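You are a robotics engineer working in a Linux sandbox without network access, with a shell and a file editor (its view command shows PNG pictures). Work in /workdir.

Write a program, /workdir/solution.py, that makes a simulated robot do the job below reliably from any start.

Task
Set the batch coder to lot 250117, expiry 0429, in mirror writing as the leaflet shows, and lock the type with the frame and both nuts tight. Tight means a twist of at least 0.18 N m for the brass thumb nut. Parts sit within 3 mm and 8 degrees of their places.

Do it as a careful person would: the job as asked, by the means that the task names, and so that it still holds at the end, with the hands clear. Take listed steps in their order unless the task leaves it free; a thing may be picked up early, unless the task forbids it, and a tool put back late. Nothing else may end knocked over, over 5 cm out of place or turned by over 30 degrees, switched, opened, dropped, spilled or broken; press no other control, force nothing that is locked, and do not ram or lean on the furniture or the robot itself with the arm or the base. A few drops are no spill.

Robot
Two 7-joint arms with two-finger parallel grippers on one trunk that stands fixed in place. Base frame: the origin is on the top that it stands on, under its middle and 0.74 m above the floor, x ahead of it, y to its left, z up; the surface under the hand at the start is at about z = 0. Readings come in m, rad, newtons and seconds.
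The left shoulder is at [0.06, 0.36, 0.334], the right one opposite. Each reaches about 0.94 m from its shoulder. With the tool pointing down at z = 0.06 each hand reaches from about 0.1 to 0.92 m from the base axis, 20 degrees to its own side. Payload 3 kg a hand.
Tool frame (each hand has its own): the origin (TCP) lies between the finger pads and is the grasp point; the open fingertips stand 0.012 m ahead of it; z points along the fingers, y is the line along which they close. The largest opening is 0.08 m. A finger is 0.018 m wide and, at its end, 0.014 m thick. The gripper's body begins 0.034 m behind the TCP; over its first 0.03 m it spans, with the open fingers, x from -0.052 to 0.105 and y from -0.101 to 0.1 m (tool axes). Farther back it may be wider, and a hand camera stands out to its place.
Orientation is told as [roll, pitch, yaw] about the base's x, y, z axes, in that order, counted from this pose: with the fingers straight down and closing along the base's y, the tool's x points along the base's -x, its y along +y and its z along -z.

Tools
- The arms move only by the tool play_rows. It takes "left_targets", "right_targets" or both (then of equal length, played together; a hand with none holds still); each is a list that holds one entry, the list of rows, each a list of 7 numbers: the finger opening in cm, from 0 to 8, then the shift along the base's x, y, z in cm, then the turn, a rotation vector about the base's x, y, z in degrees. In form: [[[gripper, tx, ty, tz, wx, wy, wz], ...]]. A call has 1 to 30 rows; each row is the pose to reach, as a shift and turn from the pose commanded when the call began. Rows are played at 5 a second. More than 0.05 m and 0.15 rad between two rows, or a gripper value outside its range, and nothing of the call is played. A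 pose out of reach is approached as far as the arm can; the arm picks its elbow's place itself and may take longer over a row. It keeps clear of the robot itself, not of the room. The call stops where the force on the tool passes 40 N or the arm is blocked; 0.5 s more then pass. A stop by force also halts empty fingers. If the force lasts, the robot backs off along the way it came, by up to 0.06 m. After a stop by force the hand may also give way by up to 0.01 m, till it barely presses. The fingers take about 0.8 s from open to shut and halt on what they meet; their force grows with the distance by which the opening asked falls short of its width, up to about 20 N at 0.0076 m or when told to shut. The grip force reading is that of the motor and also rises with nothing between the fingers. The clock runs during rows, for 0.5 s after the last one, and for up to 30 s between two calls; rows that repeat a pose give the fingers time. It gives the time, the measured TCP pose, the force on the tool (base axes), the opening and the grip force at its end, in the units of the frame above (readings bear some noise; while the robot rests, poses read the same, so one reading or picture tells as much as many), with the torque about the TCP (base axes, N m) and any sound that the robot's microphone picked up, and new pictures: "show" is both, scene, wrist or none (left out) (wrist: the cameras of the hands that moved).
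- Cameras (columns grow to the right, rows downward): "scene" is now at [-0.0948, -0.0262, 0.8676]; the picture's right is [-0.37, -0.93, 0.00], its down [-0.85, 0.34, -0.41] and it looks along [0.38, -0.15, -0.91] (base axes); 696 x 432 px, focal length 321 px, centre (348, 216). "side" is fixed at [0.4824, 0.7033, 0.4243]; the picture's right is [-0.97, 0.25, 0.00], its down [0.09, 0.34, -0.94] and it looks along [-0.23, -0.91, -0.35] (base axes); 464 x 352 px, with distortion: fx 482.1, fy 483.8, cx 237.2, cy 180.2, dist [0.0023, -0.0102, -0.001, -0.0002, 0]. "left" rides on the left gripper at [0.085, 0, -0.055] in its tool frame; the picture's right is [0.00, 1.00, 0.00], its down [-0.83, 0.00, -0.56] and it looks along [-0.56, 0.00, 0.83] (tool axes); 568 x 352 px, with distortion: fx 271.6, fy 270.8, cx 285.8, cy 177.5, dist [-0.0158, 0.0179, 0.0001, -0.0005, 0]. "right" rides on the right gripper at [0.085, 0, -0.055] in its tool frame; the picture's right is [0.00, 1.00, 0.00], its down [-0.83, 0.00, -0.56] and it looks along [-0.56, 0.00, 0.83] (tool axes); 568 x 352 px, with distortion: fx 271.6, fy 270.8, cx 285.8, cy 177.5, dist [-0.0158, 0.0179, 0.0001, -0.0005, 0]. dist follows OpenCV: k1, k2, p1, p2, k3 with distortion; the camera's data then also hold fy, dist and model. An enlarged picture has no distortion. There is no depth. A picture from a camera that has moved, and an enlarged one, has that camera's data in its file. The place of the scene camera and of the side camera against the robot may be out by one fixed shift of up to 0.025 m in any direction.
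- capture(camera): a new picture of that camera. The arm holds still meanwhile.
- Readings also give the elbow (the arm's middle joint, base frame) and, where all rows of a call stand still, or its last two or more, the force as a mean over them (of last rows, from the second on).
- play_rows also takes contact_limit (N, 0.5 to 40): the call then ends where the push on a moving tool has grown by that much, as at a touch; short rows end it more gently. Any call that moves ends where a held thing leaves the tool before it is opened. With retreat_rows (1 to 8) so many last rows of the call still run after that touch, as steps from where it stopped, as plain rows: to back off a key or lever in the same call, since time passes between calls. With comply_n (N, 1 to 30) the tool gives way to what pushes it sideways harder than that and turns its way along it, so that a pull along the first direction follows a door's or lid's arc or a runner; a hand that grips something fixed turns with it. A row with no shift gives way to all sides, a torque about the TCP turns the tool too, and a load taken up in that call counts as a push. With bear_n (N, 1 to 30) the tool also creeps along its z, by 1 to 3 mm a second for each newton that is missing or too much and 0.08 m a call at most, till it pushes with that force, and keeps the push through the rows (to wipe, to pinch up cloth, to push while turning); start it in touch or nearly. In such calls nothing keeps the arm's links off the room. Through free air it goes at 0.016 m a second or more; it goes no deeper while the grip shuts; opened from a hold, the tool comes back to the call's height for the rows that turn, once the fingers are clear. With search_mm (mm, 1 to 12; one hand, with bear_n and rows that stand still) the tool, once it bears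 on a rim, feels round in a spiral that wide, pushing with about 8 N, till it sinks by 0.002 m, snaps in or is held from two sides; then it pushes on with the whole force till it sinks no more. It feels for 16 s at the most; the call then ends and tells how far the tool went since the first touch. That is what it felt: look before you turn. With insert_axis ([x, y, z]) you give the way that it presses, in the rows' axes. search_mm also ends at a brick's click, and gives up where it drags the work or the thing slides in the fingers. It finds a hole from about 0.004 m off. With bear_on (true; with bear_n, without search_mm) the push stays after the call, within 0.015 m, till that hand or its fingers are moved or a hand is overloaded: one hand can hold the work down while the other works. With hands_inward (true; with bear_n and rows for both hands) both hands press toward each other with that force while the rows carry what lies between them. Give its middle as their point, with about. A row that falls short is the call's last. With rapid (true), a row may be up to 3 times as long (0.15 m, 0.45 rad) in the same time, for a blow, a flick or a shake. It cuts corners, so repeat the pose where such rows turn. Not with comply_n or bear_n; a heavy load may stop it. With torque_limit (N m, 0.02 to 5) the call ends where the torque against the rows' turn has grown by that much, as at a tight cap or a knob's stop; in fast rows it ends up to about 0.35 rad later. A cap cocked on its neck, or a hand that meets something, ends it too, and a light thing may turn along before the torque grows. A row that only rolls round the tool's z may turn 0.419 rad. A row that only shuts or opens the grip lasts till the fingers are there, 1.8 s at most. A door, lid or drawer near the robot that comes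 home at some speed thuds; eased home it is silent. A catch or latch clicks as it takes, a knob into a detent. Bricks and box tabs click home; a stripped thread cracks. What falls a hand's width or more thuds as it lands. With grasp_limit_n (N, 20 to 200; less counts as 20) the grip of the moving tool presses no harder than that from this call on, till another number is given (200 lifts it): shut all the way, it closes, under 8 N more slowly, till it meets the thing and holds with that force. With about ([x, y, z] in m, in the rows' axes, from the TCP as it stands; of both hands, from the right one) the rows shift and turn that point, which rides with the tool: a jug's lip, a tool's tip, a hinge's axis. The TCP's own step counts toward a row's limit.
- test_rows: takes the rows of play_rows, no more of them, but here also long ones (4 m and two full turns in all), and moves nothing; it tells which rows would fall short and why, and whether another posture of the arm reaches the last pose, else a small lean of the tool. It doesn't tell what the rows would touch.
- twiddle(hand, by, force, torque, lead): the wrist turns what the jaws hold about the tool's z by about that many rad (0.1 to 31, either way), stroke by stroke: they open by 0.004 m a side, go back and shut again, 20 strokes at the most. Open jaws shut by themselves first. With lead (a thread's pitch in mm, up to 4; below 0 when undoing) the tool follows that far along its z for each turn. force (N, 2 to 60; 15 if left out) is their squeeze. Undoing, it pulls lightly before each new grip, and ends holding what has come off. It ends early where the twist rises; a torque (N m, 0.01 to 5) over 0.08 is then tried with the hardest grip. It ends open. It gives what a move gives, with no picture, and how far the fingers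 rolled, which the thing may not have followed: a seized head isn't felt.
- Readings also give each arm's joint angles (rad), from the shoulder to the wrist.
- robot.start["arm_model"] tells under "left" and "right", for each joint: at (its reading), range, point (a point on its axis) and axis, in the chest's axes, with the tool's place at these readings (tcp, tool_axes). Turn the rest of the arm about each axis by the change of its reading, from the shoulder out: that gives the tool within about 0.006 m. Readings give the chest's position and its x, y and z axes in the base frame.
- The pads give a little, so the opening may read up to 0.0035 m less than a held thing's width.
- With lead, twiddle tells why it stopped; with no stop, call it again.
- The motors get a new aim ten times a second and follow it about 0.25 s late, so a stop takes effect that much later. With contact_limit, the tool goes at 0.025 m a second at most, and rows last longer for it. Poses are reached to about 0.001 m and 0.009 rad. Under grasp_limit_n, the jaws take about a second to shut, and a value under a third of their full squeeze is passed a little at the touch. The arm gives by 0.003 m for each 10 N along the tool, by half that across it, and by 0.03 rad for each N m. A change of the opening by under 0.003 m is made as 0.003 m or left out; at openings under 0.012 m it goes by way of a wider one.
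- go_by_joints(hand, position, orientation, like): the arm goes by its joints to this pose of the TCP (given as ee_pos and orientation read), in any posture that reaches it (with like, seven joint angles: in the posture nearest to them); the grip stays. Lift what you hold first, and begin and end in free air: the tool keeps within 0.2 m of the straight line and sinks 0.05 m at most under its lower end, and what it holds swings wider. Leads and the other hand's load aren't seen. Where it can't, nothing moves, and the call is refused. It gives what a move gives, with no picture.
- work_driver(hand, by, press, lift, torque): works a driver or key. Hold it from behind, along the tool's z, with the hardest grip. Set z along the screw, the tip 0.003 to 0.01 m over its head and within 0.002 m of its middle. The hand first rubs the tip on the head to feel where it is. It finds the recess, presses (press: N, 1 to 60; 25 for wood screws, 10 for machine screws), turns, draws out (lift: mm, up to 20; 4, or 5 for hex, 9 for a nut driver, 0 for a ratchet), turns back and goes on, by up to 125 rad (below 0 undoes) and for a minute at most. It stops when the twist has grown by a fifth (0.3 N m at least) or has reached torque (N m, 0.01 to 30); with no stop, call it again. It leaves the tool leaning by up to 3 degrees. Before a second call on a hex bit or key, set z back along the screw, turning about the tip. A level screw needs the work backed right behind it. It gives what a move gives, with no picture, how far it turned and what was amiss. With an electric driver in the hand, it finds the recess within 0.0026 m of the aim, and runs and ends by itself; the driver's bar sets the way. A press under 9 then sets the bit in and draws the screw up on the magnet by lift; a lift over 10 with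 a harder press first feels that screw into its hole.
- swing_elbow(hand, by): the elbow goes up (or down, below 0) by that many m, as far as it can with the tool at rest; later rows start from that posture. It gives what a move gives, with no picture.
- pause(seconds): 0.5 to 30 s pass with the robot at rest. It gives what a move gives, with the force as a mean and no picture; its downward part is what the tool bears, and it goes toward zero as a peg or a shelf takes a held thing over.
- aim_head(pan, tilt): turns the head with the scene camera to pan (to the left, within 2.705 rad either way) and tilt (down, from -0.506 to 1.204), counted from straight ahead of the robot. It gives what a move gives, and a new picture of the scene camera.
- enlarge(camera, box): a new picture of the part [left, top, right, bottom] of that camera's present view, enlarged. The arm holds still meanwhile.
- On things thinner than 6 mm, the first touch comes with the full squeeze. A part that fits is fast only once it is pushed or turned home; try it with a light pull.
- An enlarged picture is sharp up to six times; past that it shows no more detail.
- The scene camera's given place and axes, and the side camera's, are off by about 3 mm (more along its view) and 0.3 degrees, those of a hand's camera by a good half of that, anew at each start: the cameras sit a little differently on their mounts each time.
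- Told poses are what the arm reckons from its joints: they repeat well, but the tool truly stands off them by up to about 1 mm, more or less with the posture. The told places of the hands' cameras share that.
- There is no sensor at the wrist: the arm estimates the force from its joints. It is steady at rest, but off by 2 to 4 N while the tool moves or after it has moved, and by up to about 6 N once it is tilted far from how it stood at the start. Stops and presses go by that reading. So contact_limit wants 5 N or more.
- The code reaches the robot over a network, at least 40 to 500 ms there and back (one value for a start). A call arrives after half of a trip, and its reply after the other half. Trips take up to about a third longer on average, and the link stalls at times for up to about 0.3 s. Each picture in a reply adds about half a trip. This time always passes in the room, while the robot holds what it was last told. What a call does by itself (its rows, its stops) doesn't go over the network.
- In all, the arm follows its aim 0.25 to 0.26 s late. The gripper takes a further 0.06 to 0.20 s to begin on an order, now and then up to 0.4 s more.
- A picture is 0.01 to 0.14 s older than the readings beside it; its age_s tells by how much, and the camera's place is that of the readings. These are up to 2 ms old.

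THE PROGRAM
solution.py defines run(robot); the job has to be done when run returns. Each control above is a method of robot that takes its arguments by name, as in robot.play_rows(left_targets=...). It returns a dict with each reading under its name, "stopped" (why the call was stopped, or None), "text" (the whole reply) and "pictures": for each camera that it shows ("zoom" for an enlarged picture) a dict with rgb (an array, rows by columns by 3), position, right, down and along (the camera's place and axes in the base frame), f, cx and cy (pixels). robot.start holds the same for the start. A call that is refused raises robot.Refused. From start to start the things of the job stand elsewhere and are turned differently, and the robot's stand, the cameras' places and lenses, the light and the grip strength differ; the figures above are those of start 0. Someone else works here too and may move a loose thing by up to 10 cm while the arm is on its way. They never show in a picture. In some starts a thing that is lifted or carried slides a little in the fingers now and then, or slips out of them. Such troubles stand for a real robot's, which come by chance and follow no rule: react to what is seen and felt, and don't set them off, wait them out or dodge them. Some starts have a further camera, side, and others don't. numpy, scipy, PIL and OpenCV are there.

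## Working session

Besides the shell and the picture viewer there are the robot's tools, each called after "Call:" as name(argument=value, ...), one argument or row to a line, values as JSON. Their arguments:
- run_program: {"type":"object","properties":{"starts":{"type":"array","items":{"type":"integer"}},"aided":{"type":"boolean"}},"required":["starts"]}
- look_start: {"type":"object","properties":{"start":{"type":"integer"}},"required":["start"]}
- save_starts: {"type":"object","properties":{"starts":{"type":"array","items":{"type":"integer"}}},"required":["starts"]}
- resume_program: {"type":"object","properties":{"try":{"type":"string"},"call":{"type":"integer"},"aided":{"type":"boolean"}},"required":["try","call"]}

Start 0 reads:
t: 0.0
left_ee_pos: [0.5581, -0.0428, 0.3631]
left_orientation: [0.0, 0.0, 0.002]
left_ft_force: [0.0, 0.0, 0.0]
left_ft_torque: [0.0, 0.0, 0.0]
left_width: 0.08
left_grasp_force: 0.1
left_joint angles: [0.565, 0.269, 0.129, 1.635, -0.037, 1.241, 0.703]
left_elbow: [0.1919, 0.2639, 0.617]
right_ee_pos: [0.3925, -0.4037, 0.3463]
right_orientation: [0.0, 0.0, 0.002]
right_ft_force: [0.0, 0.0, 0.0]
right_ft_torque: [0.0, 0.0, 0.0]
right_width: 0.08
right_grasp_force: 0.2
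right_joint angles: [-0.124, -0.691, -0.007, 2.67, -0.005, 1.162, -0.127]
right_elbow: [-0.0768, -0.3439, 0.63]
chest position: [0.0001, 0.0, 0.3339]
chest axes: [[1.0, 0.0004, 0.0], [-0.0004, 1.0, 0.0], [0.0, 0.0, 1.0]]
head pan, tilt: [-0.382, 1.145]
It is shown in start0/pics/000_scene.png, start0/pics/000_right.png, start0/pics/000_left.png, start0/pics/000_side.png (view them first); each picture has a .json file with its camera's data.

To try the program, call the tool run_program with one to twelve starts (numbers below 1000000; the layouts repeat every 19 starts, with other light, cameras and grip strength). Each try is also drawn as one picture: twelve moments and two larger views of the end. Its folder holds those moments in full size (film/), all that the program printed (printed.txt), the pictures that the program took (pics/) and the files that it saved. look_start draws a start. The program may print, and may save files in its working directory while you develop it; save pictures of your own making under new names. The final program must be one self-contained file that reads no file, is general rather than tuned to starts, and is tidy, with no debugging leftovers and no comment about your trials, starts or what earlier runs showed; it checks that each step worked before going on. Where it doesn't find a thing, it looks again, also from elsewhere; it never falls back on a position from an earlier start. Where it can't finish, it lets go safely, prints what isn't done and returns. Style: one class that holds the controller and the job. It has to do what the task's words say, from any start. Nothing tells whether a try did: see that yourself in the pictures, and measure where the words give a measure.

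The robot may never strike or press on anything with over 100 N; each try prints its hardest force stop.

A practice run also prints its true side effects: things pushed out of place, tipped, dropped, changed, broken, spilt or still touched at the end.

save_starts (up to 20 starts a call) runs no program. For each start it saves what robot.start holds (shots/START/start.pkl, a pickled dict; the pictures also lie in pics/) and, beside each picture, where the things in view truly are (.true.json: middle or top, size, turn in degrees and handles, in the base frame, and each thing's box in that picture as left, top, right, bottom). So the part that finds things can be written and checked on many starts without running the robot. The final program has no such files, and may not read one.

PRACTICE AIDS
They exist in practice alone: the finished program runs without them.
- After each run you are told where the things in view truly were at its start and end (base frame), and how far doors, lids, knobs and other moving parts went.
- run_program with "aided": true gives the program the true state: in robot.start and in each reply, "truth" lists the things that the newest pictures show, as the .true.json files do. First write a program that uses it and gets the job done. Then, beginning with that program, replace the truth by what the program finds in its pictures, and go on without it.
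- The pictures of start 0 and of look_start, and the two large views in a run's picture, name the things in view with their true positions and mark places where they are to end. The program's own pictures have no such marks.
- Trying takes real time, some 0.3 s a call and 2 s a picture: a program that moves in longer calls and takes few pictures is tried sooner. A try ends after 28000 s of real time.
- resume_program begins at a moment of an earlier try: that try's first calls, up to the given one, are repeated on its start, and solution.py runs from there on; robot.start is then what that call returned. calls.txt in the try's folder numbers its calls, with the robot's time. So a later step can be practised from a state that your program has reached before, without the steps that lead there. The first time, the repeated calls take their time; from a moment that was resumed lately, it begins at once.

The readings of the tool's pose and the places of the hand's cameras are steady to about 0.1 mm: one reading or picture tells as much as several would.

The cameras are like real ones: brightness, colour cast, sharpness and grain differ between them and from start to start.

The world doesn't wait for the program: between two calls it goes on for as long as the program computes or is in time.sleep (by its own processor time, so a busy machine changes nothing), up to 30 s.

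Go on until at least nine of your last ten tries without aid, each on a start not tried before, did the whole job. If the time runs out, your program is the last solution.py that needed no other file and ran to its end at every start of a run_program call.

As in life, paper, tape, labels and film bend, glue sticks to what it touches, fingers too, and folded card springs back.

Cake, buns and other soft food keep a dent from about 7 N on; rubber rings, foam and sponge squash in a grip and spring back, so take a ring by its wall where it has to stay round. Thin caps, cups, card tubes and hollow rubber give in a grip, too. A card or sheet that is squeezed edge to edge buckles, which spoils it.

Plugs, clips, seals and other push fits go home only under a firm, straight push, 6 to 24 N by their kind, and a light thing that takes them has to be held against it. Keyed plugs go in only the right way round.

```bash
cd /workdir; ls -laR . | head -50; cat start0/pics/*.json; nproc; free -g; python3 -c "import sys, numpy, scipy, cv2, PIL; print(sys.version, numpy.__version__, scipy.__version__, cv2.__version__, PIL.__version__)"
```

```text
.:
total 16
drwxr-xr-x  4 agent agent 4096 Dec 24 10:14 .
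drwxr-xr-x 22 root  root  4096 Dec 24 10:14 ..
drwxr-xr-x  2 agent agent 4096 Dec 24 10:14 pics
drwxr-xr-x  3 agent agent 4096 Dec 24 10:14 start0

./pics:
total 8
drwxr-xr-x 2 agent agent 4096 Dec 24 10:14 .
drwxr-xr-x 4 agent agent 4096 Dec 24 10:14 ..

./start0:
total 12
drwxr-xr-x 3 agent agent 4096 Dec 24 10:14 .
drwxr-xr-x 4 agent agent 4096 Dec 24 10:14 ..
drwxr-xr-x 2 agent agent 4096 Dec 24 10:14 pics

./start0/pics:
total 1220
drwxr-xr-x 2 agent agent   4096 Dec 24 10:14 .
drwxr-xr-x 3 agent agent   4096 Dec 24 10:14 ..
-rw-r--r-- 1 agent agent    274 Jan  1  1970 000_left.json
-rw-r--r-- 1 agent agent 294348 Jan  1  1970 000_left.png
-rw-r--r-- 1 agent agent    272 Jan  1  1970 000_right.json
-rw-r--r-- 1 agent agent 245753 Jan  1  1970 000_right.png
-rw-r--r-- 1 agent agent    201 Jan  1  1970 000_scene.json
-rw-r--r-- 1 agent agent 435438 Jan  1  1970 000_scene.png
-rw-r--r-- 1 agent agent    276 Jan  1  1970 000_side.json
-rw-r--r-- 1 agent agent 242266 Jan  1  1970 000_side.png
{"position": [0.473, -0.0423, 0.4185], "right": [-0.0006, 1.0, 0.0004], "down": [0.8272, 0.0003, 0.5619], "along": [0.5619, 0.0006, -0.8272], "f": 271.6, "cx": 285.8, "cy": 177.5, "fy": 270.8, "dist": [-0.0158, 0.0179, 0.0001, -0.0005, 0], "model": "radial", "age_s": 0.105}{"position": [0.3082, -0.4038, 0.4002], "right": [-0.0008, 1.0, 0.0], "down": [0.8269, 0.0007, 0.5623], "along": [0.5623, 0.0004, -0.8269], "f": 271.6, "cx": 285.8, "cy": 177.5, "fy": 270.8, "dist": [-0.0158, 0.0179, 0.0001, -0.0005, 0], "model": "radial", "age_s": 0.102}{"position": [-0.0948, -0.0262, 0.8676], "right": [-0.3724, -0.9281, 0.0], "down": [-0.8452, 0.3391, -0.4131], "along": [0.3834, -0.1538, -0.9107], "f": 321.3, "cx": 348.0, "cy": 216.0, "age_s": 0.107}{"position": [0.4824, 0.7033, 0.4243], "right":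 [-0.969, 0.2472, 0.0], "down": [0.0874, 0.3427, -0.9354], "along": [-0.2312, -0.9063, -0.3537], "f": 482.1, "cx": 237.2, "cy": 180.2, "fy": 483.8, "dist": [0.0023, -0.0102, -0.001, -0.0002, 0], "model": "radial", "age_s": 0.098}2
               total        used        free      shared  buff/cache   available
Mem:               3           0           3           0           0           3
Swap:              0           0           0
3.13.15 (main, Aug  5 2026, 12:25:43) [GCC 15.3.0] 2.3.5 1.16.1 4.12.0 12.3.0
```

View /workdir/start0/pics/000_scene.png

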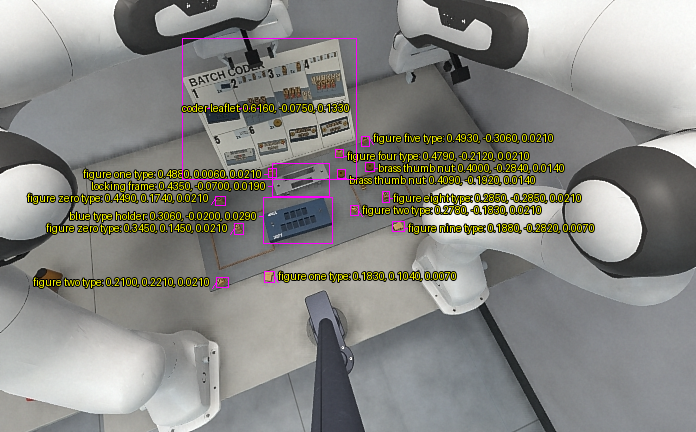

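View /workdir/start0/pics/000_right.png

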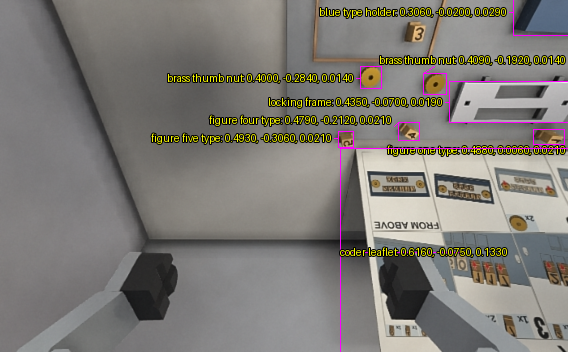

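View /workdir/start0/pics/000_left.png

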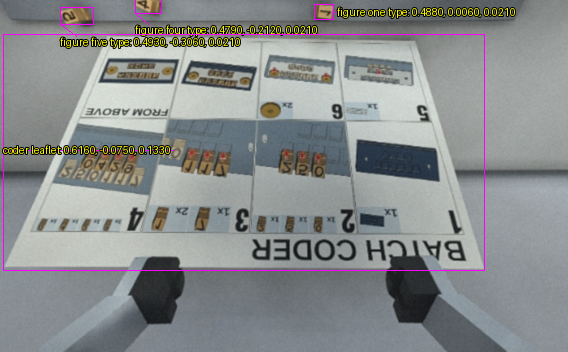

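View /workdir/start0/pics/000_side.png

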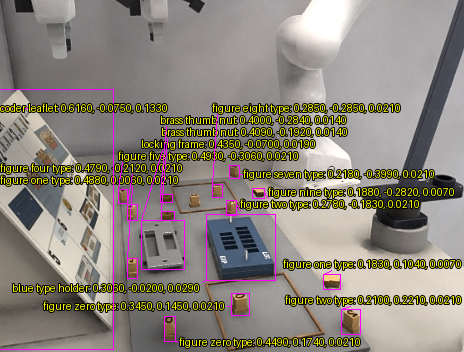

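Call:
save_starts(
  starts=[0,1,2,3,4,5,6,7,8,9,10,11,12,13,14,15,16,17,18],
)

```text
shots/0: start.pkl, pics/000_scene.true.json, pics/000_right.true.json, pics/000_left.true.json, pics/000_side.true.json
shots/1: start.pkl, pics/000_scene.true.json, pics/000_right.true.json, pics/000_left.true.json, pics/000_side.true.json
shots/2: start.pkl, pics/000_scene.true.json, pics/000_right.true.json, pics/000_left.true.json, pics/000_side.true.json
shots/3: start.pkl, pics/000_scene.true.json, pics/000_right.true.json, pics/000_left.true.json, pics/000_side.true.json
shots/4: start.pkl, pics/000_scene.true.json, pics/000_right.true.json, pics/000_left.true.json, pics/000_side.true.json
shots/5: start.pkl, pics/000_scene.true.json, pics/000_right.true.json, pics/000_left.true.json, pics/000_side.true.json
shots/6: start.pkl, pics/000_scene.true.json, pics/000_right.true.json, pics/000_left.true.json, pics/000_side.true.json
shots/7: start.pkl, pics/000_scene.true.json, pics/000_right.true.json, pics/000_left.true.json, pics/000_side.true.json
shots/8: start.pkl, pics/000_scene.true.json, pics/000_right.true.json, pics/000_left.true.json, pics/000_side.true.json
shots/9: start.pkl, pics/000_scene.true.json, pics/000_right.true.json, pics/000_left.true.json, pics/000_side.true.json
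shots/10: start.pkl, pics/000_scene.true.json, pics/000_right.true.json, pics/000_left.true.json, pics/000_side.true.json
shots/11: start.pkl, pics/000_scene.true.json, pics/000_right.true.json, pics/000_left.true.json, pics/000_side.true.json
shots/12: start.pkl, pics/000_scene.true.json, pics/000_right.true.json, pics/000_left.true.json, pics/000_side.true.json
shots/13: start.pkl, pics/000_scene.true.json, pics/000_right.true.json, pics/000_left.true.json, pics/000_side.true.json
shots/14: start.pkl, pics/000_scene.true.json, pics/000_right.true.json, pics/000_left.true.json, pics/000_side.true.json
shots/15: start.pkl, pics/000_scene.true.json, pics/000_right.true.json, pics/000_left.true.json, pics/000_side.true.json
shots/16: start.pkl, pics/000_scene.true.json, pics/000_right.true.json, pics/000_left.true.json, pics/000_side.true.json
shots/17: start.pkl, pics/000_scene.true.json, pics/000_right.true.json, pics/000_left.true.json, pics/000_side.true.json
shots/18: start.pkl, pics/000_scene.true.json, pics/000_right.true.json, pics/000_left.true.json, pics/000_side.true.json
```

```bash
cd /workdir; ls shots/0 shots/0/pics; cat shots/0/pics/000_scene.true.json; echo; python3 -c "
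import pickle
s=pickle.load(open('shots/0/start.pkl','rb'))
for k,v in s.items():
    if k=='pictures':
        for c,p in v.items(): print(c,{a:(b if a!='rgb' else b.shape) for a,b in p.items()})
    else: print(repr(k),':',v)
"
```

```text
shots/0:
pics
start.pkl

shots/0/pics:
000_left.json
000_left.png
000_left.true.json
000_right.json
000_right.png
000_right.true.json
000_scene.json
000_scene.png
000_scene.true.json
000_side.json
000_side.png
000_side.true.json
{"time_s": 0.0, "things": [{"name": "blue type holder", "centre": [0.306, -0.02, 0.029], "size": [0.18, 0.084, 0.041], "yaw": 87.0, "tilt": 0, "foot_top_z": [0.008, 0.05], "box": [263, 197, 332, 243]}, {"name": "figure zero type", "centre": [0.449, 0.174, 0.021], "size": [0.013, 0.022, 0.026], "yaw": -8.0, "tilt": 0, "foot_top_z": [0.008, 0.034], "box": [215, 196, 225, 205]}, {"name": "figure zero type", "centre": [0.345, 0.145, 0.021], "size": [0.013, 0.022, 0.026], "yaw": -84.0, "tilt": 0, "foot_top_z": [0.008, 0.034], "box": [234, 223, 243, 234]}, {"name": "figure one type", "centre": [0.488, 0.006, 0.021], "size": [0.013, 0.022, 0.026], "yaw": -5.0, "tilt": 0, "foot_top_z": [0.008, 0.034], "box": [268, 168, 276, 177]}, {"name": "figure one type", "centre": [0.183, 0.104, 0.007], "size": [0.013, 0.022, 0.026], "yaw": -80.0, "tilt": 90, "foot_top_z": [0.0, 0.013], "box": [264, 271, 274, 282]}, {"name": "figure two type", "centre": [0.21, 0.221, 0.021], "size": [0.013, 0.022, 0.026], "yaw": -161.0, "tilt": 0, "foot_top_z": [0.008, 0.034], "box": [216, 277, 228, 287]}, {"name": "figure two type", "centre": [0.278, -0.183, 0.021], "size": [0.013, 0.022, 0.026], "yaw": 131.0, "tilt": 0, "foot_top_z": [0.008, 0.034], "box": [350, 205, 358, 215]}, {"name": "figure four type", "centre": [0.479, -0.212, 0.021], "size":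 [0.013, 0.022, 0.026], "yaw": 154.0, "tilt": 0, "foot_top_z": [0.008, 0.034], "box": [335, 149, 343, 157]}, {"name": "figure five type", "centre": [0.493, -0.306, 0.021], "size": [0.013, 0.022, 0.026], "yaw": 12.0, "tilt": 0, "foot_top_z": [0.008, 0.034], "box": [361, 136, 369, 146]}, {"name": "figure seven type", "centre": [0.218, -0.399, 0.021], "size": [0.013, 0.022, 0.026], "yaw": 36.0, "tilt": 0, "foot_top_z": [0.008, 0.034]}, {"name": "figure nine type", "centre": [0.188, -0.282, 0.007], "size": [0.013, 0.022, 0.026], "yaw": 95.0, "tilt": 90, "foot_top_z": [0.0, 0.013], "box": [392, 221, 404, 231]}, {"name": "locking frame", "centre": [0.435, -0.07, 0.019], "size": [0.166, 0.058, 0.005], "yaw": -90.0, "tilt": 0, "foot_top_z": [0.016, 0.021], "box": [272, 163, 329, 196]}, {"name": "brass thumb nut", "centre": [0.409, -0.192, 0.014], "size": [0.026, 0.026, 0.011], "yaw": 134.0, "tilt": 0, "foot_top_z": [0.008, 0.019], "box": [337, 169, 345, 178]}, {"name": "brass thumb nut", "centre": [0.4, -0.284, 0.014], "size": [0.026, 0.026, 0.011], "yaw": 171.0, "tilt": 0, "foot_top_z": [0.008, 0.019], "box": [365, 162, 374, 171]}, {"name": "coder leaflet", "centre": [0.616, -0.075, 0.133], "size": [0.42, 0.193, 0.265], "yaw": -91.0, "tilt": 0, "foot_top_z": [0.0, 0.265], "box": [182, 38, 356, 179]}, {"name": "figure eight type", "centre": [0.285, -0.285, 0.021], "size": [0.013, 0.022, 0.026], "yaw": -93.0, "tilt": 0, "foot_top_z": [0.008, 0.034], "box": [382, 191, 389, 202]}]}
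'stopped' : None
'text' : t: 0.0
left_ee_pos: [0.5581, -0.0428, 0.3631]
left_orientation: [0.0, 0.0, 0.002]
left_ft_force: [0.0, 0.0, 0.0]
left_ft_torque: [0.0, 0.0, 0.0]
left_width: 0.08
left_grasp_force: 0.1
left_joint angles: [0.565, 0.269, 0.129, 1.635, -0.037, 1.241, 0.703]
left_elbow: [0.1919, 0.2639, 0.617]
right_ee_pos: [0.3925, -0.4037, 0.3463]
right_orientation: [0.0, 0.0, 0.002]
right_ft_force: [0.0, 0.0, 0.0]
right_ft_torque: [0.0, 0.0, 0.0]
right_width: 0.08
right_grasp_force: 0.2
right_joint angles: [-0.124, -0.691, -0.007, 2.67, -0.005, 1.162, -0.127]
right_elbow: [-0.0768, -0.3439, 0.63]
chest position: [0.0001, 0.0, 0.3339]
chest axes: [[1.0, 0.0004, 0.0], [-0.0004, 1.0, 0.0], [0.0, 0.0, 1.0]]
head pan, tilt: [-0.382, 1.145]
't' : 0.0
'left_ee_pos' : [0.5581, -0.0428, 0.3631]
'left_orientation' : [0.0, 0.0, 0.002]
'left_ft_force' : [0.0, 0.0, 0.0]
'left_ft_torque' : [0.0, 0.0, 0.0]
'left_width' : 0.08
'left_grasp_force' : 0.1
'left_joint angles' : [0.565, 0.269, 0.129, 1.635, -0.037, 1.241, 0.703]
'left_elbow' : [0.1919, 0.2639, 0.617]
'right_ee_pos' : [0.3925, -0.4037, 0.3463]
'right_orientation' : [0.0, 0.0, 0.002]
'right_ft_force' : [0.0, 0.0, 0.0]
'right_ft_torque' : [0.0, 0.0, 0.0]
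'right_width' : 0.08
'right_grasp_force' : 0.2
'right_joint angles' : [-0.124, -0.691, -0.007, 2.67, -0.005, 1.162, -0.127]
'right_elbow' : [-0.0768, -0.3439, 0.63]
'chest position' : [0.0001, 0.0, 0.3339]
'chest axes' : [[1.0, 0.0004, 0.0], [-0.0004, 1.0, 0.0], [0.0, 0.0, 1.0]]
'head pan, tilt' : [-0.382, 1.145]
scene {'position': array([-0.0948, -0.0262,  0.8676]), 'right': array([-0.3724, -0.9281,  0.    ]), 'down': array([-0.8452,  0.3391, -0.4131]), 'along': array([ 0.3834, -0.1538, -0.9107]), 'f': 321.3, 'cx': 348.0, 'cy': 216.0, 'age_s': 0.107, 'rgb': (432, 696, 3)}
right {'position': array([ 0.3082, -0.4038,  0.4002]), 'right': array([-8.e-04,  1.e+00,  0.e+00]), 'down': array([8.269e-01, 7.000e-04, 5.623e-01]), 'along': array([ 5.623e-01,  4.000e-04, -8.269e-01]), 'f': 271.6, 'cx': 285.8, 'cy': 177.5, 'fy': 270.8, 'dist': array([-0.0158,  0.0179,  0.0001, -0.0005,  0.    ]), 'model': 'radial', 'age_s': 0.102, 'rgb': (352, 568, 3)}
left {'position': array([ 0.473 , -0.0423,  0.4185]), 'right': array([-6.e-04,  1.e+00,  4.e-04]), 'down': array([8.272e-01, 3.000e-04, 5.619e-01]), 'along': array([ 5.619e-01,  6.000e-04, -8.272e-01]), 'f': 271.6, 'cx': 285.8, 'cy': 177.5, 'fy': 270.8, 'dist': array([-0.0158,  0.0179,  0.0001, -0.0005,  0.    ]), 'model': 'radial', 'age_s': 0.105, 'rgb': (352, 568, 3)}
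side {'position': array([0.4824, 0.7033, 0.4243]), 'right': array([-0.969 ,  0.2472,  0.    ]), 'down': array([ 0.0874,  0.3427, -0.9354]), 'along': array([-0.2312, -0.9063, -0.3537]), 'f': 482.1, 'cx': 237.2, 'cy': 180.2, 'fy': 483.8, 'dist': array([ 0.0023, -0.0102, -0.001 , -0.0002,  0.    ]), 'model': 'radial', 'age_s': 0.098, 'rgb': (352, 464, 3)}
'arm_model' : {'left': {'at': [0.56618, 0.26878, 0.1295, 1.6352, -0.03613, 1.24041, 0.70372], 'range': [[-2.86234, 2.86234], [-1.72788, 1.72788], [-2.86234, 2.86234], [0.10472, 3.03687], [-2.86234, 2.86234], [-0.57596, 3.12414], [-3.64774, 2.07694]], 'point': [[0.06, 0.36, 0.0], [0.06, 0.36, 0.0], [0.1308, 0.315, 0.3047], [0.1917, 0.2637, 0.283], [0.4912, 0.0139, 0.2362], [0.4912, 0.0139, 0.2362], [0.5583, -0.043, 0.1291]], 'axis': [[0.0, 0.0, -1.0], [0.5364, 0.8439, 0.0], [-0.2242, 0.1425, -0.9641], [0.637, 0.7701, -0.0343], [-0.7216, 0.6113, 0.3249], [0.6464, 0.763, -0.0002], [0.0005, -0.0002, 1.0]], 'slides': [False, False, False, False, False, False, False], 'tcp': [0.5582, -0.043, 0.0291], 'tool_axes': [[-1.0, -0.0009, 0.0005], [-0.0009, 1.0, 0.0002], [-0.0005, 0.0002, -1.0]]}, 'right': {'at': [-0.12305, -0.69132, -0.00733, 2.67035, -0.00541, 1.16274, -0.12723], 'range': [[-2.86234, 2.86234], [-1.72788, 1.72788], [-2.86234, 2.86234], [0.10472, 3.03687], [-2.86234, 2.86234], [-0.57596, 3.12414], [-3.64774, 2.07694]], 'point': [[0.06, -0.36, 0.0], [0.06, -0.36, 0.0], [-0.14, -0.3353, 0.2435], [-0.0769, -0.3437, 0.2961], [0.3051, -0.3927, 0.2194], [0.3051, -0.3927, 0.2194], [0.3924, -0.4039, 0.1124]], 'axis': [[0.0, 0.0, 1.0], [0.1228, 0.9924, 0.0], [-0.6328, 0.0783, 0.7704], [0.1283, 0.9917, 0.0047], [0.9105, -0.116, -0.397], [0.1262, 0.992, -0.0004], [-0.0002, -0.0003, -1.0]], 'slides': [False, False, False, False, False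, False, False], 'tcp': [0.3924, -0.4039, 0.0124], 'tool_axes': [[-1.0, -0.0007, 0.0002], [-0.0007, 1.0, -0.0003], [-0.0002, -0.0003, -1.0]]}}
```

```bash
cd /workdir; cat > /tmp/lst.py <<'E'
import json,glob,pickle
for s in range(19):
    st=pickle.load(open(f'shots/{s}/start.pkl','rb'))
    print('=== ',s, list(st['pictures']), st['left_ee_pos'], st['right_ee_pos'], st['chest position'], st['head pan, tilt'], st['pictures']['left']['f'],st['pictures']['left']['rgb'].shape,st['pictures']['scene']['f'])
    seen={}
    for f in sorted(glob.glob(f'shots/{s}/pics/*.true.json')):
        for t in json.load(open(f))['things']:
            seen[(t['name'],tuple(t['centre']))]=t
    for k,t in sorted(seen.items()):
        print('  ',t['name'],t['centre'],t['yaw'],t['tilt'], t['size'] if 'type' not in t['name'] or 'holder' in t['name'] else '', {a:b for a,b in t.items() if a not in('name','centre','yaw','tilt','size','box','foot_top_z')} or '')
E
python3 /tmp/lst.py
```

```text
===  0 ['scene', 'right', 'left', 'side'] [0.5581, -0.0428, 0.3631] [0.3925, -0.4037, 0.3463] [0.0001, 0.0, 0.3339] [-0.382, 1.145] 271.6 (352, 568, 3) 321.3
   blue type holder [0.306, -0.02, 0.029] 87.0 0 [0.18, 0.084, 0.041] 
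   brass thumb nut [0.4, -0.284, 0.014] 171.0 0 [0.026, 0.026, 0.011] 
   brass thumb nut [0.409, -0.192, 0.014] 134.0 0 [0.026, 0.026, 0.011] 
   coder leaflet [0.616, -0.075, 0.133] -91.0 0 [0.42, 0.193, 0.265] 
   figure eight type [0.285, -0.285, 0.021] -93.0 0  
   figure five type [0.493, -0.306, 0.021] 12.0 0  
   figure four type [0.479, -0.212, 0.021] 154.0 0  
   figure nine type [0.188, -0.282, 0.007] 95.0 90  
   figure one type [0.183, 0.104, 0.007] -80.0 90  
   figure one type [0.488, 0.006, 0.021] -5.0 0  
   figure seven type [0.218, -0.399, 0.021] 36.0 0  
   figure two type [0.21, 0.221, 0.021] -161.0 0  
   figure two type [0.278, -0.183, 0.021] 131.0 0  
   figure zero type [0.345, 0.145, 0.021] -84.0 0  
   figure zero type [0.449, 0.174, 0.021] -8.0 0  
   locking frame [0.435, -0.07, 0.019] -90.0 0 [0.166, 0.058, 0.005] Traceback (most recent call last):
  File "/tmp/lst.py", line 4, in <module>
    print('=== ',s, list(st['pictures']), st['left_ee_pos'], st['right_ee_pos'], st['chest position'], st['head pan, tilt'], st['pictures']['left']['f'],st['pictures']['left']['rgb'].shape,st['pictures']['scene']['f'])
                                                                                                       ~~^^^^^^^^^^^^^^^^^^
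KeyError: 'head pan, tilt'
```

```bash
cd /workdir; sed -i "s/st\['head pan, tilt'\]/st.get('head pan, tilt')/; s/st\['chest position'\]/st.get('chest position')/" /tmp/lst.py; python3 /tmp/lst.py | sed 's/figure //; s/ type / /'
```

```text
===  0 ['scene', 'right', 'left', 'side'] [0.5581, -0.0428, 0.3631] [0.3925, -0.4037, 0.3463] [0.0001, 0.0, 0.3339] [-0.382, 1.145] 271.6 (352, 568, 3) 321.3
   blue holder [0.306, -0.02, 0.029] 87.0 0 [0.18, 0.084, 0.041] 
   brass thumb nut [0.4, -0.284, 0.014] 171.0 0 [0.026, 0.026, 0.011] 
   brass thumb nut [0.409, -0.192, 0.014] 134.0 0 [0.026, 0.026, 0.011] 
   coder leaflet [0.616, -0.075, 0.133] -91.0 0 [0.42, 0.193, 0.265] 
   eight [0.285, -0.285, 0.021] -93.0 0  
   five [0.493, -0.306, 0.021] 12.0 0  
   four [0.479, -0.212, 0.021] 154.0 0  
   nine [0.188, -0.282, 0.007] 95.0 90  
   one [0.183, 0.104, 0.007] -80.0 90  
   one [0.488, 0.006, 0.021] -5.0 0  
   seven [0.218, -0.399, 0.021] 36.0 0  
   two [0.21, 0.221, 0.021] -161.0 0  
   two [0.278, -0.183, 0.021] 131.0 0  
   zero [0.345, 0.145, 0.021] -84.0 0  
   zero [0.449, 0.174, 0.021] -8.0 0  
   locking frame [0.435, -0.07, 0.019] -90.0 0 [0.166, 0.058, 0.005] 
===  1 ['scene', 'right', 'left', 'side'] [0.441, 0.5225, 0.3628] [0.5121, 0.0349, 0.2887] [-0.0001, -0.0, 0.3339] None 271.6 (352, 568, 3) 593.5
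   blue holder [0.27, 0.08, 0.029] -90.0 0 [0.18, 0.084, 0.041] 
   brass thumb nut [0.359, 0.227, 0.014] 138.0 0 [0.026, 0.026, 0.011] 
   brass thumb nut [0.408, 0.193, 0.014] 86.0 0 [0.026, 0.026, 0.011] 
   coder leaflet [0.575, 0.08, 0.133] -90.0 0 [0.42, 0.193, 0.265] 
   coder work board [0.3, 0.08, 0.008] -90.0 0 [0.66, 0.3, 0.016] 
   five [0.287, -0.269, 0.007] 41.0 90  
   four [0.377, -0.045, 0.021] -72.0 0  
   nine [0.159, -0.07, 0.021] 113.0 0  
   one [0.177, 0.357, 0.021] -26.0 0  
   one [0.463, 0.235, 0.007] 177.0 90  
   seven [0.183, 0.021, 0.021] -94.0 0  
   two [0.16, 0.13, 0.021] -82.0 0  
   two [0.187, 0.18, 0.021] 87.0 0  
   zero [0.351, 0.388, 0.021] 101.0 0  
   zero [0.464, 0.102, 0.007] 5.0 90  
   locking frame [0.385, 0.08, 0.019] -90.0 0 [0.166, 0.058, 0.005] 
===  2 ['scene', 'right', 'left', 'side'] [0.4169, 0.5081, 0.3617] [0.6213, 0.0682, 0.2753] [-0.0, 0.0001, 0.3341] None 271.6 (352, 568, 3) 585.5
   blue holder [0.32, 0.08, 0.029] -90.0 0 [0.18, 0.084, 0.041] 
   brass thumb nut [0.35, -0.13, 0.014] -95.0 0 [0.026, 0.026, 0.011] 
   brass thumb nut [0.411, 0.274, 0.014] -54.0 0 [0.026, 0.026, 0.011] 
   coder leaflet [0.625, 0.08, 0.133] -90.0 0 [0.42, 0.193, 0.265] 
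   coder work board [0.35, 0.08, 0.008] -90.0 0 [0.66, 0.3, 0.016] 
   five [0.431, -0.213, 0.021] -64.0 0  
   four [0.475, -0.092, 0.021] 112.0 0  
   nine [0.161, 0.067, 0.007] -24.0 90  
   one [0.217, 0.362, 0.021] 13.0 0  
   one [0.337, 0.203, 0.021] -138.0 0  
   seven [0.14, -0.187, 0.013] 82.0 0  
   two [0.214, 0.235, 0.021] -64.0 0  
   two [0.278, 0.434, 0.007] -139.0 90  
   zero [0.322, 0.391, 0.021] 41.0 0  
   zero [0.466, 0.209, 0.021] 120.0 0  
   locking frame [0.435, 0.08, 0.019] -90.0 0 [0.166, 0.058, 0.005] 
===  3 ['scene', 'right', 'left', 'side'] [0.5085, 0.2337, 0.2546] [0.5018, -0.1905, 0.2944] [0.0, -0.0, 0.334] None 271.6 (352, 568, 3) 534.1
   blue holder [0.32, -0.07, 0.029] -90.0 0 [0.18, 0.084, 0.041] 
   brass thumb nut [0.496, 0.082, 0.014] -84.0 0 [0.026, 0.026, 0.011] 
   brass thumb nut [0.497, -0.069, 0.014] -106.0 0 [0.026, 0.026, 0.011] 
   coder leaflet [0.625, -0.07, 0.133] -90.0 0 [0.42, 0.193, 0.265] 
   five [0.398, -0.343, 0.021] 72.0 0  
   four [0.4, -0.233, 0.021] 128.0 0  
   nine [0.247, -0.14, 0.021] -82.0 0  
   one [0.122, 0.054, 0.013] -125.0 0  
   one [0.341, 0.085, 0.021] 25.0 0  
   seven [0.211, -0.072, 0.021] 107.0 0  
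   three [0.345, -0.239, 0.021] -88.0 0  
   two [0.206, 0.203, 0.021] -109.0 0  
   two [0.233, 0.247, 0.021] 177.0 0  
   zero [0.395, 0.137, 0.021] 99.0 0  
   zero [0.492, 0.163, 0.021] 177.0 0  
   locking frame [0.435, -0.07, 0.019] -90.0 0 [0.166, 0.058, 0.005] 
===  4 ['scene', 'right', 'left', 'side'] [0.5296, 0.3127, 0.2828] [0.6593, -0.1854, 0.2945] [0.0001, -0.0001, 0.3338] None 271.6 (352, 568, 3) 593.5
   blue holder [0.316, 0.001, 0.029] -91.0 0 [0.18, 0.084, 0.041] 
   brass thumb nut [0.429, -0.198, 0.014] 164.0 0 [0.026, 0.026, 0.011] 
   brass thumb nut [0.481, 0.19, 0.014] 73.0 0 [0.026, 0.026, 0.011] 
   coder leaflet [0.621, -0.018, 0.133] -89.0 0 [0.42, 0.193, 0.265] 
   five [0.388, -0.313, 0.021] -90.0 0  
   four [0.491, -0.005, 0.021] 64.0 0  
   nine [0.236, -0.04, 0.021] 23.0 0  
   one [0.203, 0.152, 0.021] 1.0 0  
   one [0.479, 0.148, 0.021] -175.0 0  
   seven [0.234, -0.32, 0.021] 136.0 0  
   three [0.338, -0.168, 0.021] -89.0 0  
   two [0.211, 0.295, 0.021] 74.0 0  
   two [0.23, 0.245, 0.021] -42.0 0  
   zero [0.402, 0.258, 0.021] -48.0 0  
   zero [0.435, 0.119, 0.021] -104.0 0  
   locking frame [0.431, 0.0, 0.019] -91.0 0 [0.166, 0.058, 0.005] 
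===  5 ['scene', 'right', 'left', 'side'] [0.6053, 0.2164, 0.3532] [0.5774, -0.2572, 0.3377] [0.0001, 0.0001, 0.334] [-0.572, 1.134] 271.6 (352, 568, 3) 311.1
   blue holder [0.317, -0.12, 0.029] -89.0 0 [0.18, 0.084, 0.041] 
   brass thumb nut [0.385, 0.022, 0.014] -104.0 7 [0.026, 0.026, 0.011] 
   brass thumb nut [0.451, 0.001, 0.014] -142.0 0 [0.026, 0.026, 0.011] 
   coder leaflet [0.62, -0.091, 0.133] -90.0 0 [0.42, 0.193, 0.265] 
   five [0.466, -0.362, 0.021] -134.0 0  
   four [0.4, -0.285, 0.021] -55.0 0  
   nine [0.225, -0.32, 0.021] -112.0 0  
   one [0.234, -0.104, 0.021] -80.0 0  
   one [0.327, 0.099, 0.021] -23.0 0  
   seven [0.226, -0.167, 0.021] -67.0 0  
   three [0.345, -0.288, 0.021] -87.0 0  
   two [0.195, 0.13, 0.021] 132.0 0  
   two [0.227, -0.224, 0.021] 51.0 0  
   zero [0.428, 0.085, 0.021] 90.0 0  
   zero [0.468, 0.107, 0.021] 162.0 0  
   locking frame [0.432, -0.118, 0.019] -89.0 0 [0.166, 0.058, 0.005] 
===  6 ['scene', 'right', 'left', 'side'] [0.5729, 0.3507, 0.2636] [0.6356, -0.0674, 0.2536] [0.0001, 0.0001, 0.3339] None 271.6 (352, 568, 3) 524.4
   blue holder [0.32, 0.08, 0.029] -90.0 0 [0.18, 0.084, 0.041] 
   brass thumb nut [0.455, -0.134, 0.014] -40.0 0 [0.026, 0.026, 0.011] 
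   brass thumb nut [0.497, 0.141, 0.014] 162.0 0 [0.026, 0.026, 0.011] 
   coder leaflet [0.625, 0.08, 0.133] -90.0 0 [0.42, 0.193, 0.265] 
   five [0.306, -0.245, 0.021] 3.0 0  
   four [0.392, -0.045, 0.021] -148.0 0  
   nine [0.272, -0.037, 0.021] 125.0 0  
   one [0.206, 0.278, 0.021] -76.0 0  
   one [0.463, 0.189, 0.021] 112.0 0  
   seven [0.219, -0.176, 0.021] 59.0 0  
   three [0.345, -0.089, 0.021] -88.0 0  
   two [0.224, 0.376, 0.021] 43.0 0  
   two [0.235, 0.091, 0.021] -142.0 0  
   zero [0.41, 0.366, 0.021] -178.0 0  
   zero [0.514, 0.067, 0.007] 129.0 90  
   locking frame [0.435, 0.08, 0.019] -90.0 0 [0.166, 0.058, 0.005] 
===  7 ['scene', 'right', 'left', 'side'] [0.4788, 0.3308, 0.2709] [0.5362, -0.0377, 0.2788] [0.0, -0.0001, 0.3341] None 271.6 (352, 568, 3) 541.0
   blue holder [0.31, 0.072, 0.029] -90.0 0 [0.18, 0.084, 0.041] 
   brass thumb nut [0.421, -0.052, 0.014] -103.0 0 [0.026, 0.026, 0.011] 
   brass thumb nut [0.443, 0.244, 0.014] 158.0 0 [0.026, 0.026, 0.011] 
   coder leaflet [0.616, 0.079, 0.133] -89.0 0 [0.42, 0.193, 0.265] 
   five [0.477, -0.178, 0.021] 8.0 0  
   four [0.395, -0.13, 0.021] -161.0 0  
   nine [0.203, -0.001, 0.021] 110.0 0  
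   one [0.223, 0.156, 0.021] 107.0 0  
   one [0.476, 0.08, 0.021] 161.0 0  
   seven [0.205, -0.247, 0.021] -80.0 0  
   three [0.336, -0.097, 0.021] -88.0 0  
   two [0.202, 0.242, 0.021] -62.0 0  
   two [0.211, 0.325, 0.021] 110.0 0  
   zero [0.384, 0.265, 0.021] -161.0 0  
   zero [0.418, 0.312, 0.021] -148.0 0  
   locking frame [0.425, 0.073, 0.019] -90.0 0 [0.166, 0.058, 0.005] 
===  8 ['scene', 'right', 'left', 'side'] [0.4917, 0.3368, 0.2645] [0.5591, -0.0769, 0.3302] [0.0001, 0.0, 0.3339] None 271.6 (352, 568, 3) 454.9
   blue holder [0.32, 0.08, 0.029] -90.0 0 [0.18, 0.084, 0.041] 
   brass thumb nut [0.424, -0.05, 0.014] -77.0 0 [0.026, 0.026, 0.011] 
   brass thumb nut [0.463, 0.191, 0.014] 93.0 0 [0.026, 0.026, 0.011] 
   coder leaflet [0.625, 0.08, 0.133] -90.0 0 [0.42, 0.193, 0.265] 
   five [0.334, -0.147, 0.021] -6.0 0  
   four [0.49, -0.094, 0.021] -71.0 0  
   nine [0.207, -0.022, 0.021] -73.0 0  
   one [0.175, 0.156, 0.01] -86.0 98  
   one [0.499, 0.112, 0.021] 41.0 0  
   seven [0.264, -0.279, 0.007] 179.0 90  
   three [0.345, -0.089, 0.021] -88.0 0  
   two [0.211, 0.224, 0.021] -146.0 0  
   two [0.245, 0.024, 0.021] 124.0 0  
   zero [0.308, 0.394, 0.021] 93.0 0  
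   zero [0.397, 0.207, 0.021] -176.0 0  
   locking frame [0.435, 0.08, 0.019] -90.0 0 [0.166, 0.058, 0.005] 
===  9 ['scene', 'right', 'left', 'side'] [0.5549, 0.0704, 0.351] [0.5528, -0.3731, 0.3279] [0.0001, -0.0, 0.334] None 271.6 (352, 568, 3) 593.5
   blue holder [0.32, -0.12, 0.029] -90.0 0 [0.18, 0.084, 0.041] 
   brass thumb nut [0.368, 0.062, 0.014] 115.0 7 [0.026, 0.026, 0.011] 
   brass thumb nut [0.412, -0.3, 0.014] -166.0 0 [0.026, 0.026, 0.011] 
   coder leaflet [0.625, -0.12, 0.133] -90.0 0 [0.42, 0.193, 0.265] 
   five [0.46, -0.352, 0.021] -84.0 0  
   four [0.516, -0.169, 0.01] -88.0 98  
   nine [0.187, -0.335, 0.007] -1.0 90  
   one [0.29, 0.231, 0.007] -144.0 90  
   one [0.444, -0.233, 0.021] -5.0 0  
   seven [0.255, -0.244, 0.021] 95.0 0  
   three [0.345, -0.289, 0.021] -88.0 0  
   two [0.205, 0.18, 0.021] -76.0 0  
   two [0.212, 0.116, 0.021] 13.0 0  
   zero [0.465, 0.111, 0.021] -10.0 0  
   zero [0.498, -0.005, 0.021] -60.0 0  
   locking frame [0.435, -0.12, 0.019] -90.0 0 [0.166, 0.058, 0.005] 
===  10 ['scene', 'right', 'left', 'side'] [0.4897, 0.3146, 0.3347] [0.5514, -0.096, 0.3132] [-0.0, -0.0002, 0.334] None 271.6 (352, 568, 3) 556.4
   blue holder [0.32, -0.02, 0.029] -90.0 0 [0.18, 0.084, 0.041] 
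   brass thumb nut [0.421, -0.234, 0.014] 85.0 0 [0.026, 0.026, 0.011] 
   brass thumb nut [0.497, 0.051, 0.014] 135.0 0 [0.026, 0.026, 0.011] 
   coder leaflet [0.625, -0.02, 0.133] -90.0 0 [0.42, 0.193, 0.265] 
   five [0.307, -0.349, 0.021] -173.0 0  
   four [0.474, -0.136, 0.021] -48.0 0  
   nine [0.217, -0.304, 0.021] 17.0 0  
   one [0.239, 0.065, 0.021] -81.0 0  
   one [0.445, 0.182, 0.021] 82.0 0  
   seven [0.212, -0.041, 0.021] -43.0 0  
   three [0.345, -0.189, 0.021] -88.0 0  
   two [0.169, 0.185, 0.007] 154.0 90  
   two [0.279, 0.294, 0.021] 17.0 0  
   zero [0.316, 0.196, 0.021] -26.0 0  
   zero [0.362, 0.152, 0.021] -74.0 0  
   locking frame [0.435, -0.02, 0.019] -90.0 0 [0.166, 0.058, 0.005] 
===  11 ['scene', 'right', 'left', 'side'] [0.5457, 0.4261, 0.2914] [0.667, -0.1727, 0.304] [-0.0001, 0.0001, 0.334] None 271.6 (352, 568, 3) 593.5
   blue holder [0.32, -0.02, 0.029] -90.0 0 [0.18, 0.084, 0.041] 
   brass thumb nut [0.413, 0.105, 0.014] -128.0 0 [0.026, 0.026, 0.011] 
   brass thumb nut [0.494, -0.041, 0.014] 80.0 0 [0.026, 0.026, 0.011] 
   coder leaflet [0.625, -0.02, 0.133] -90.0 0 [0.42, 0.193, 0.265] 
   five [0.409, -0.301, 0.021] 173.0 0  
   four [0.496, 0.033, 0.021] -136.0 0  
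   nine [0.25, -0.067, 0.021] 53.0 0  
   one [0.21, 0.023, 0.021] -27.0 0  
   one [0.394, 0.151, 0.021] 78.0 0  
   seven [0.214, -0.063, 0.021] -170.0 0  
   three [0.345, -0.189, 0.021] -88.0 0  
   two [0.21, 0.147, 0.021] -33.0 0  
   two [0.219, 0.22, 0.021] 157.0 0  
   zero [0.42, 0.218, 0.021] -40.0 0  
   zero [0.49, 0.191, 0.021] -86.0 0  
   locking frame [0.435, -0.02, 0.019] -90.0 0 [0.166, 0.058, 0.005] 
===  12 ['scene', 'right', 'left', 'side'] [0.5091, 0.164, 0.3252] [0.5521, -0.2955, 0.3206] [0.0, 0.0001, 0.3338] None 271.6 (352, 568, 3) 521.0
   blue holder [0.308, 0.028, 0.029] -85.0 0 [0.18, 0.084, 0.041] 
   brass thumb nut [0.4, 0.133, 0.014] -76.0 0 [0.026, 0.026, 0.011] 
   brass thumb nut [0.486, -0.135, 0.014] 155.0 0 [0.026, 0.026, 0.011] 
   coder leaflet [0.62, -0.011, 0.133] -91.0 0 [0.42, 0.193, 0.265] 
   five [0.487, -0.272, 0.021] 154.0 0  
   four [0.45, -0.24, 0.021] 94.0 0  
   nine [0.268, -0.328, 0.021] -107.0 0  
   one [0.241, 0.155, 0.021] 5.0 0  
   one [0.448, 0.195, 0.021] 54.0 0  
   seven [0.224, -0.228, 0.021] -28.0 0  
   three [0.345, -0.189, 0.021] -88.0 0  
   two [0.202, 0.192, 0.021] 32.0 0  
   two [0.205, -0.14, 0.021] 85.0 0  
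   zero [0.421, -0.13, 0.021] 147.0 0  
   zero [0.433, 0.276, 0.021] 128.0 0  
   locking frame [0.435, -0.02, 0.019] -90.0 0 [0.166, 0.058, 0.005] 
===  13 ['scene', 'right', 'left', 'side'] [0.4559, 0.3221, 0.3247] [0.5574, -0.0495, 0.3442] [-0.0001, 0.0001, 0.3339] None 271.6 (352, 568, 3) 492.3
   blue holder [0.308, 0.13, 0.029] -108.0 0 [0.18, 0.084, 0.041] 
   brass thumb nut [0.396, 0.284, 0.014] 47.0 0 [0.026, 0.026, 0.011] 
   brass thumb nut [0.48, -0.081, 0.014] 177.0 0 [0.026, 0.026, 0.011] 
   coder leaflet [0.621, 0.099, 0.133] -89.0 0 [0.42, 0.193, 0.265] 
   five [0.45, -0.154, 0.021] -17.0 0  
   four [0.403, -0.097, 0.021] -67.0 0  
   nine [0.23, -0.191, 0.021] -115.0 0  
   one [0.212, 0.314, 0.021] 113.0 0  
   one [0.354, 0.005, 0.021] -134.0 0  
   seven [0.262, -0.212, 0.021] -180.0 0  
   three [0.344, -0.067, 0.021] -88.0 0  
   two [0.215, 0.191, 0.021] -11.0 0  
   two [0.227, 0.354, 0.021] 138.0 0  
   zero [0.475, 0.232, 0.021] -168.0 0  
   zero [0.479, 0.365, 0.021] -84.0 0  
   locking frame [0.433, 0.103, 0.019] -90.0 0 [0.166, 0.058, 0.005] 
===  14 ['scene', 'right', 'left', 'side'] [0.4809, 0.2559, 0.2976] [0.5326, -0.1723, 0.2778] [0.0001, 0.0001, 0.334] None 271.6 (352, 568, 3) 478.4
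   blue holder [0.32, -0.02, 0.029] -90.0 0 [0.18, 0.084, 0.041] 
   brass thumb nut [0.396, 0.15, 0.014] -90.0 0 [0.026, 0.026, 0.011] 
   brass thumb nut [0.407, -0.141, 0.014] -170.0 0 [0.026, 0.026, 0.011] 
   coder leaflet [0.625, -0.02, 0.133] -90.0 0 [0.42, 0.193, 0.265] 
   five [0.418, -0.306, 0.021] 99.0 0  
   four [0.483, -0.168, 0.021] -113.0 0  
   nine [0.246, -0.136, 0.021] 115.0 0  
   one [0.206, 0.298, 0.021] 27.0 0  
   one [0.345, 0.149, 0.021] -85.0 0  
   seven [0.274, -0.295, 0.021] 87.0 0  
   three [0.345, -0.189, 0.021] -88.0 0  
   two [0.28, 0.222, 0.021] 77.0 0  
   two [0.283, 0.293, 0.021] 147.0 0  
   zero [0.429, 0.201, 0.021] 47.0 0  
   zero [0.484, 0.147, 0.021] 131.0 0  
   locking frame [0.435, -0.02, 0.019] -90.0 0 [0.166, 0.058, 0.005] 
===  15 ['scene', 'right', 'left', 'side'] [0.6052, 0.2766, 0.3504] [0.5584, -0.2204, 0.2901] [0.0, -0.0001, 0.3341] None 271.6 (352, 568, 3) 559.5
   blue holder [0.317, -0.048, 0.029] 98.0 0 [0.18, 0.084, 0.041] 
   brass thumb nut [0.342, 0.079, 0.014] -156.0 0 [0.026, 0.026, 0.011] 
   brass thumb nut [0.496, -0.029, 0.014] 159.0 0 [0.026, 0.026, 0.011] 
   coder leaflet [0.625, -0.02, 0.133] -90.0 0 [0.42, 0.193, 0.265] 
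   five [0.421, -0.281, 0.021] -128.0 0  
   four [0.478, -0.185, 0.021] -34.0 0  
   nine [0.213, -0.132, 0.021] 3.0 0  
   one [0.301, 0.206, 0.021] -159.0 0  
   one [0.368, 0.172, 0.021] -174.0 0  
   seven [0.23, -0.281, 0.021] -60.0 0  
   three [0.345, -0.189, 0.021] -88.0 0  
   two [0.207, -0.034, 0.021] 159.0 0  
   two [0.219, 0.061, 0.021] -42.0 0  
   zero [0.345, 0.287, 0.021] -105.0 0  
   zero [0.439, 0.198, 0.021] 27.0 0  
   locking frame [0.435, -0.02, 0.019] -90.0 0 [0.166, 0.058, 0.005] 
===  16 ['scene', 'right', 'left', 'side'] [0.6033, 0.2084, 0.3548] [0.5665, -0.391, 0.3455] [0.0001, 0.0, 0.334] None 271.6 (352, 568, 3) 541.8
   blue holder [0.32, -0.07, 0.029] -90.0 0 [0.18, 0.084, 0.041] 
   brass thumb nut [0.468, 0.111, 0.014] -5.0 0 [0.026, 0.026, 0.011] 
   brass thumb nut [0.472, -0.24, 0.014] -123.0 0 [0.026, 0.026, 0.011] 
   coder leaflet [0.616, -0.168, 0.133] -91.0 0 [0.42, 0.193, 0.265] 
   five [0.391, -0.372, 0.021] 68.0 0  
   four [0.397, -0.194, 0.021] 133.0 0  
   nine [0.183, -0.191, 0.007] 102.0 90  
   one [0.099, 0.135, 0.013] -129.0 0  
   one [0.347, 0.134, 0.021] -81.0 0  
   seven [0.217, -0.38, 0.021] 61.0 0  
   three [0.345, -0.239, 0.021] -88.0 0  
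   two [0.206, -0.135, 0.021] 20.0 0  
   two [0.286, 0.044, 0.021] 126.0 0  
   zero [0.405, 0.044, 0.021] 88.0 0  
   zero [0.484, 0.188, 0.021] 64.0 0  
   locking frame [0.435, -0.07, 0.019] -90.0 0 [0.166, 0.058, 0.005] 
===  17 ['scene', 'right', 'left', 'side'] [0.4439, 0.4897, 0.3624] [0.5269, 0.0787, 0.2708] [0.0001, 0.0001, 0.3341] None 271.6 (352, 568, 3) 524.7
   blue holder [0.27, 0.03, 0.029] -90.0 0 [0.18, 0.084, 0.041] 
   brass thumb nut [0.316, 0.202, 0.014] -96.0 6 [0.026, 0.026, 0.011] 
   brass thumb nut [0.449, -0.157, 0.014] -3.0 0 [0.026, 0.026, 0.011] 
   coder leaflet [0.575, 0.03, 0.133] -90.0 0 [0.42, 0.193, 0.265] 
   coder work board [0.3, 0.03, 0.008] -90.0 0 [0.66, 0.3, 0.016] 
   five [0.401, -0.205, 0.021] -10.0 0  
   four [0.295, -0.185, 0.021] -98.0 0  
   nine [0.109, 0.072, 0.01] 92.0 98  
   one [0.243, 0.355, 0.021] 166.0 0  
   one [0.428, 0.222, 0.021] 27.0 0  
   seven [0.194, 0.066, 0.021] -178.0 0  
   two [0.167, -0.004, 0.021] 90.0 0  
   two [0.167, 0.244, 0.021] -139.0 0  
   zero [0.337, 0.057, 0.021] -178.0 0  
   zero [0.385, 0.313, 0.021] 125.0 0  
   locking frame [0.385, 0.03, 0.019] -90.0 0 [0.166, 0.058, 0.005] 
===  18 ['scene', 'right', 'left', 'side'] [0.4811, 0.2097, 0.3038] [0.5566, -0.3226, 0.271] [0.0003, -0.0001, 0.3339] None 271.6 (352, 568, 3) 491.0
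   blue holder [0.311, -0.059, 0.029] -92.0 0 [0.18, 0.084, 0.041] 
   brass thumb nut [0.361, 0.101, 0.014] -165.0 0 [0.026, 0.026, 0.011] 
   brass thumb nut [0.363, 0.172, 0.014] -174.0 0 [0.026, 0.026, 0.011] 
   coder leaflet [0.625, -0.02, 0.133] -90.0 0 [0.42, 0.193, 0.265] 
   five [0.393, -0.318, 0.021] 127.0 0  
   four [0.464, -0.194, 0.021] 176.0 0  
   nine [0.26, -0.315, 0.021] -21.0 0  
   one [0.297, 0.2, 0.021] -138.0 0  
   one [0.4, 0.104, 0.021] -160.0 0  
   seven [0.225, -0.187, 0.021] 1.0 0  
   three [0.339, -0.177, 0.021] -90.0 0  
   two [0.203, -0.094, 0.021] 90.0 0  
   two [0.244, -0.095, 0.021] -153.0 0  
   zero [0.371, 0.318, 0.021] 68.0 0  
   zero [0.45, 0.11, 0.021] -180.0 0  
   locking frame [0.434, -0.011, 0.019] -91.0 0 [0.166, 0.058, 0.005] 
```

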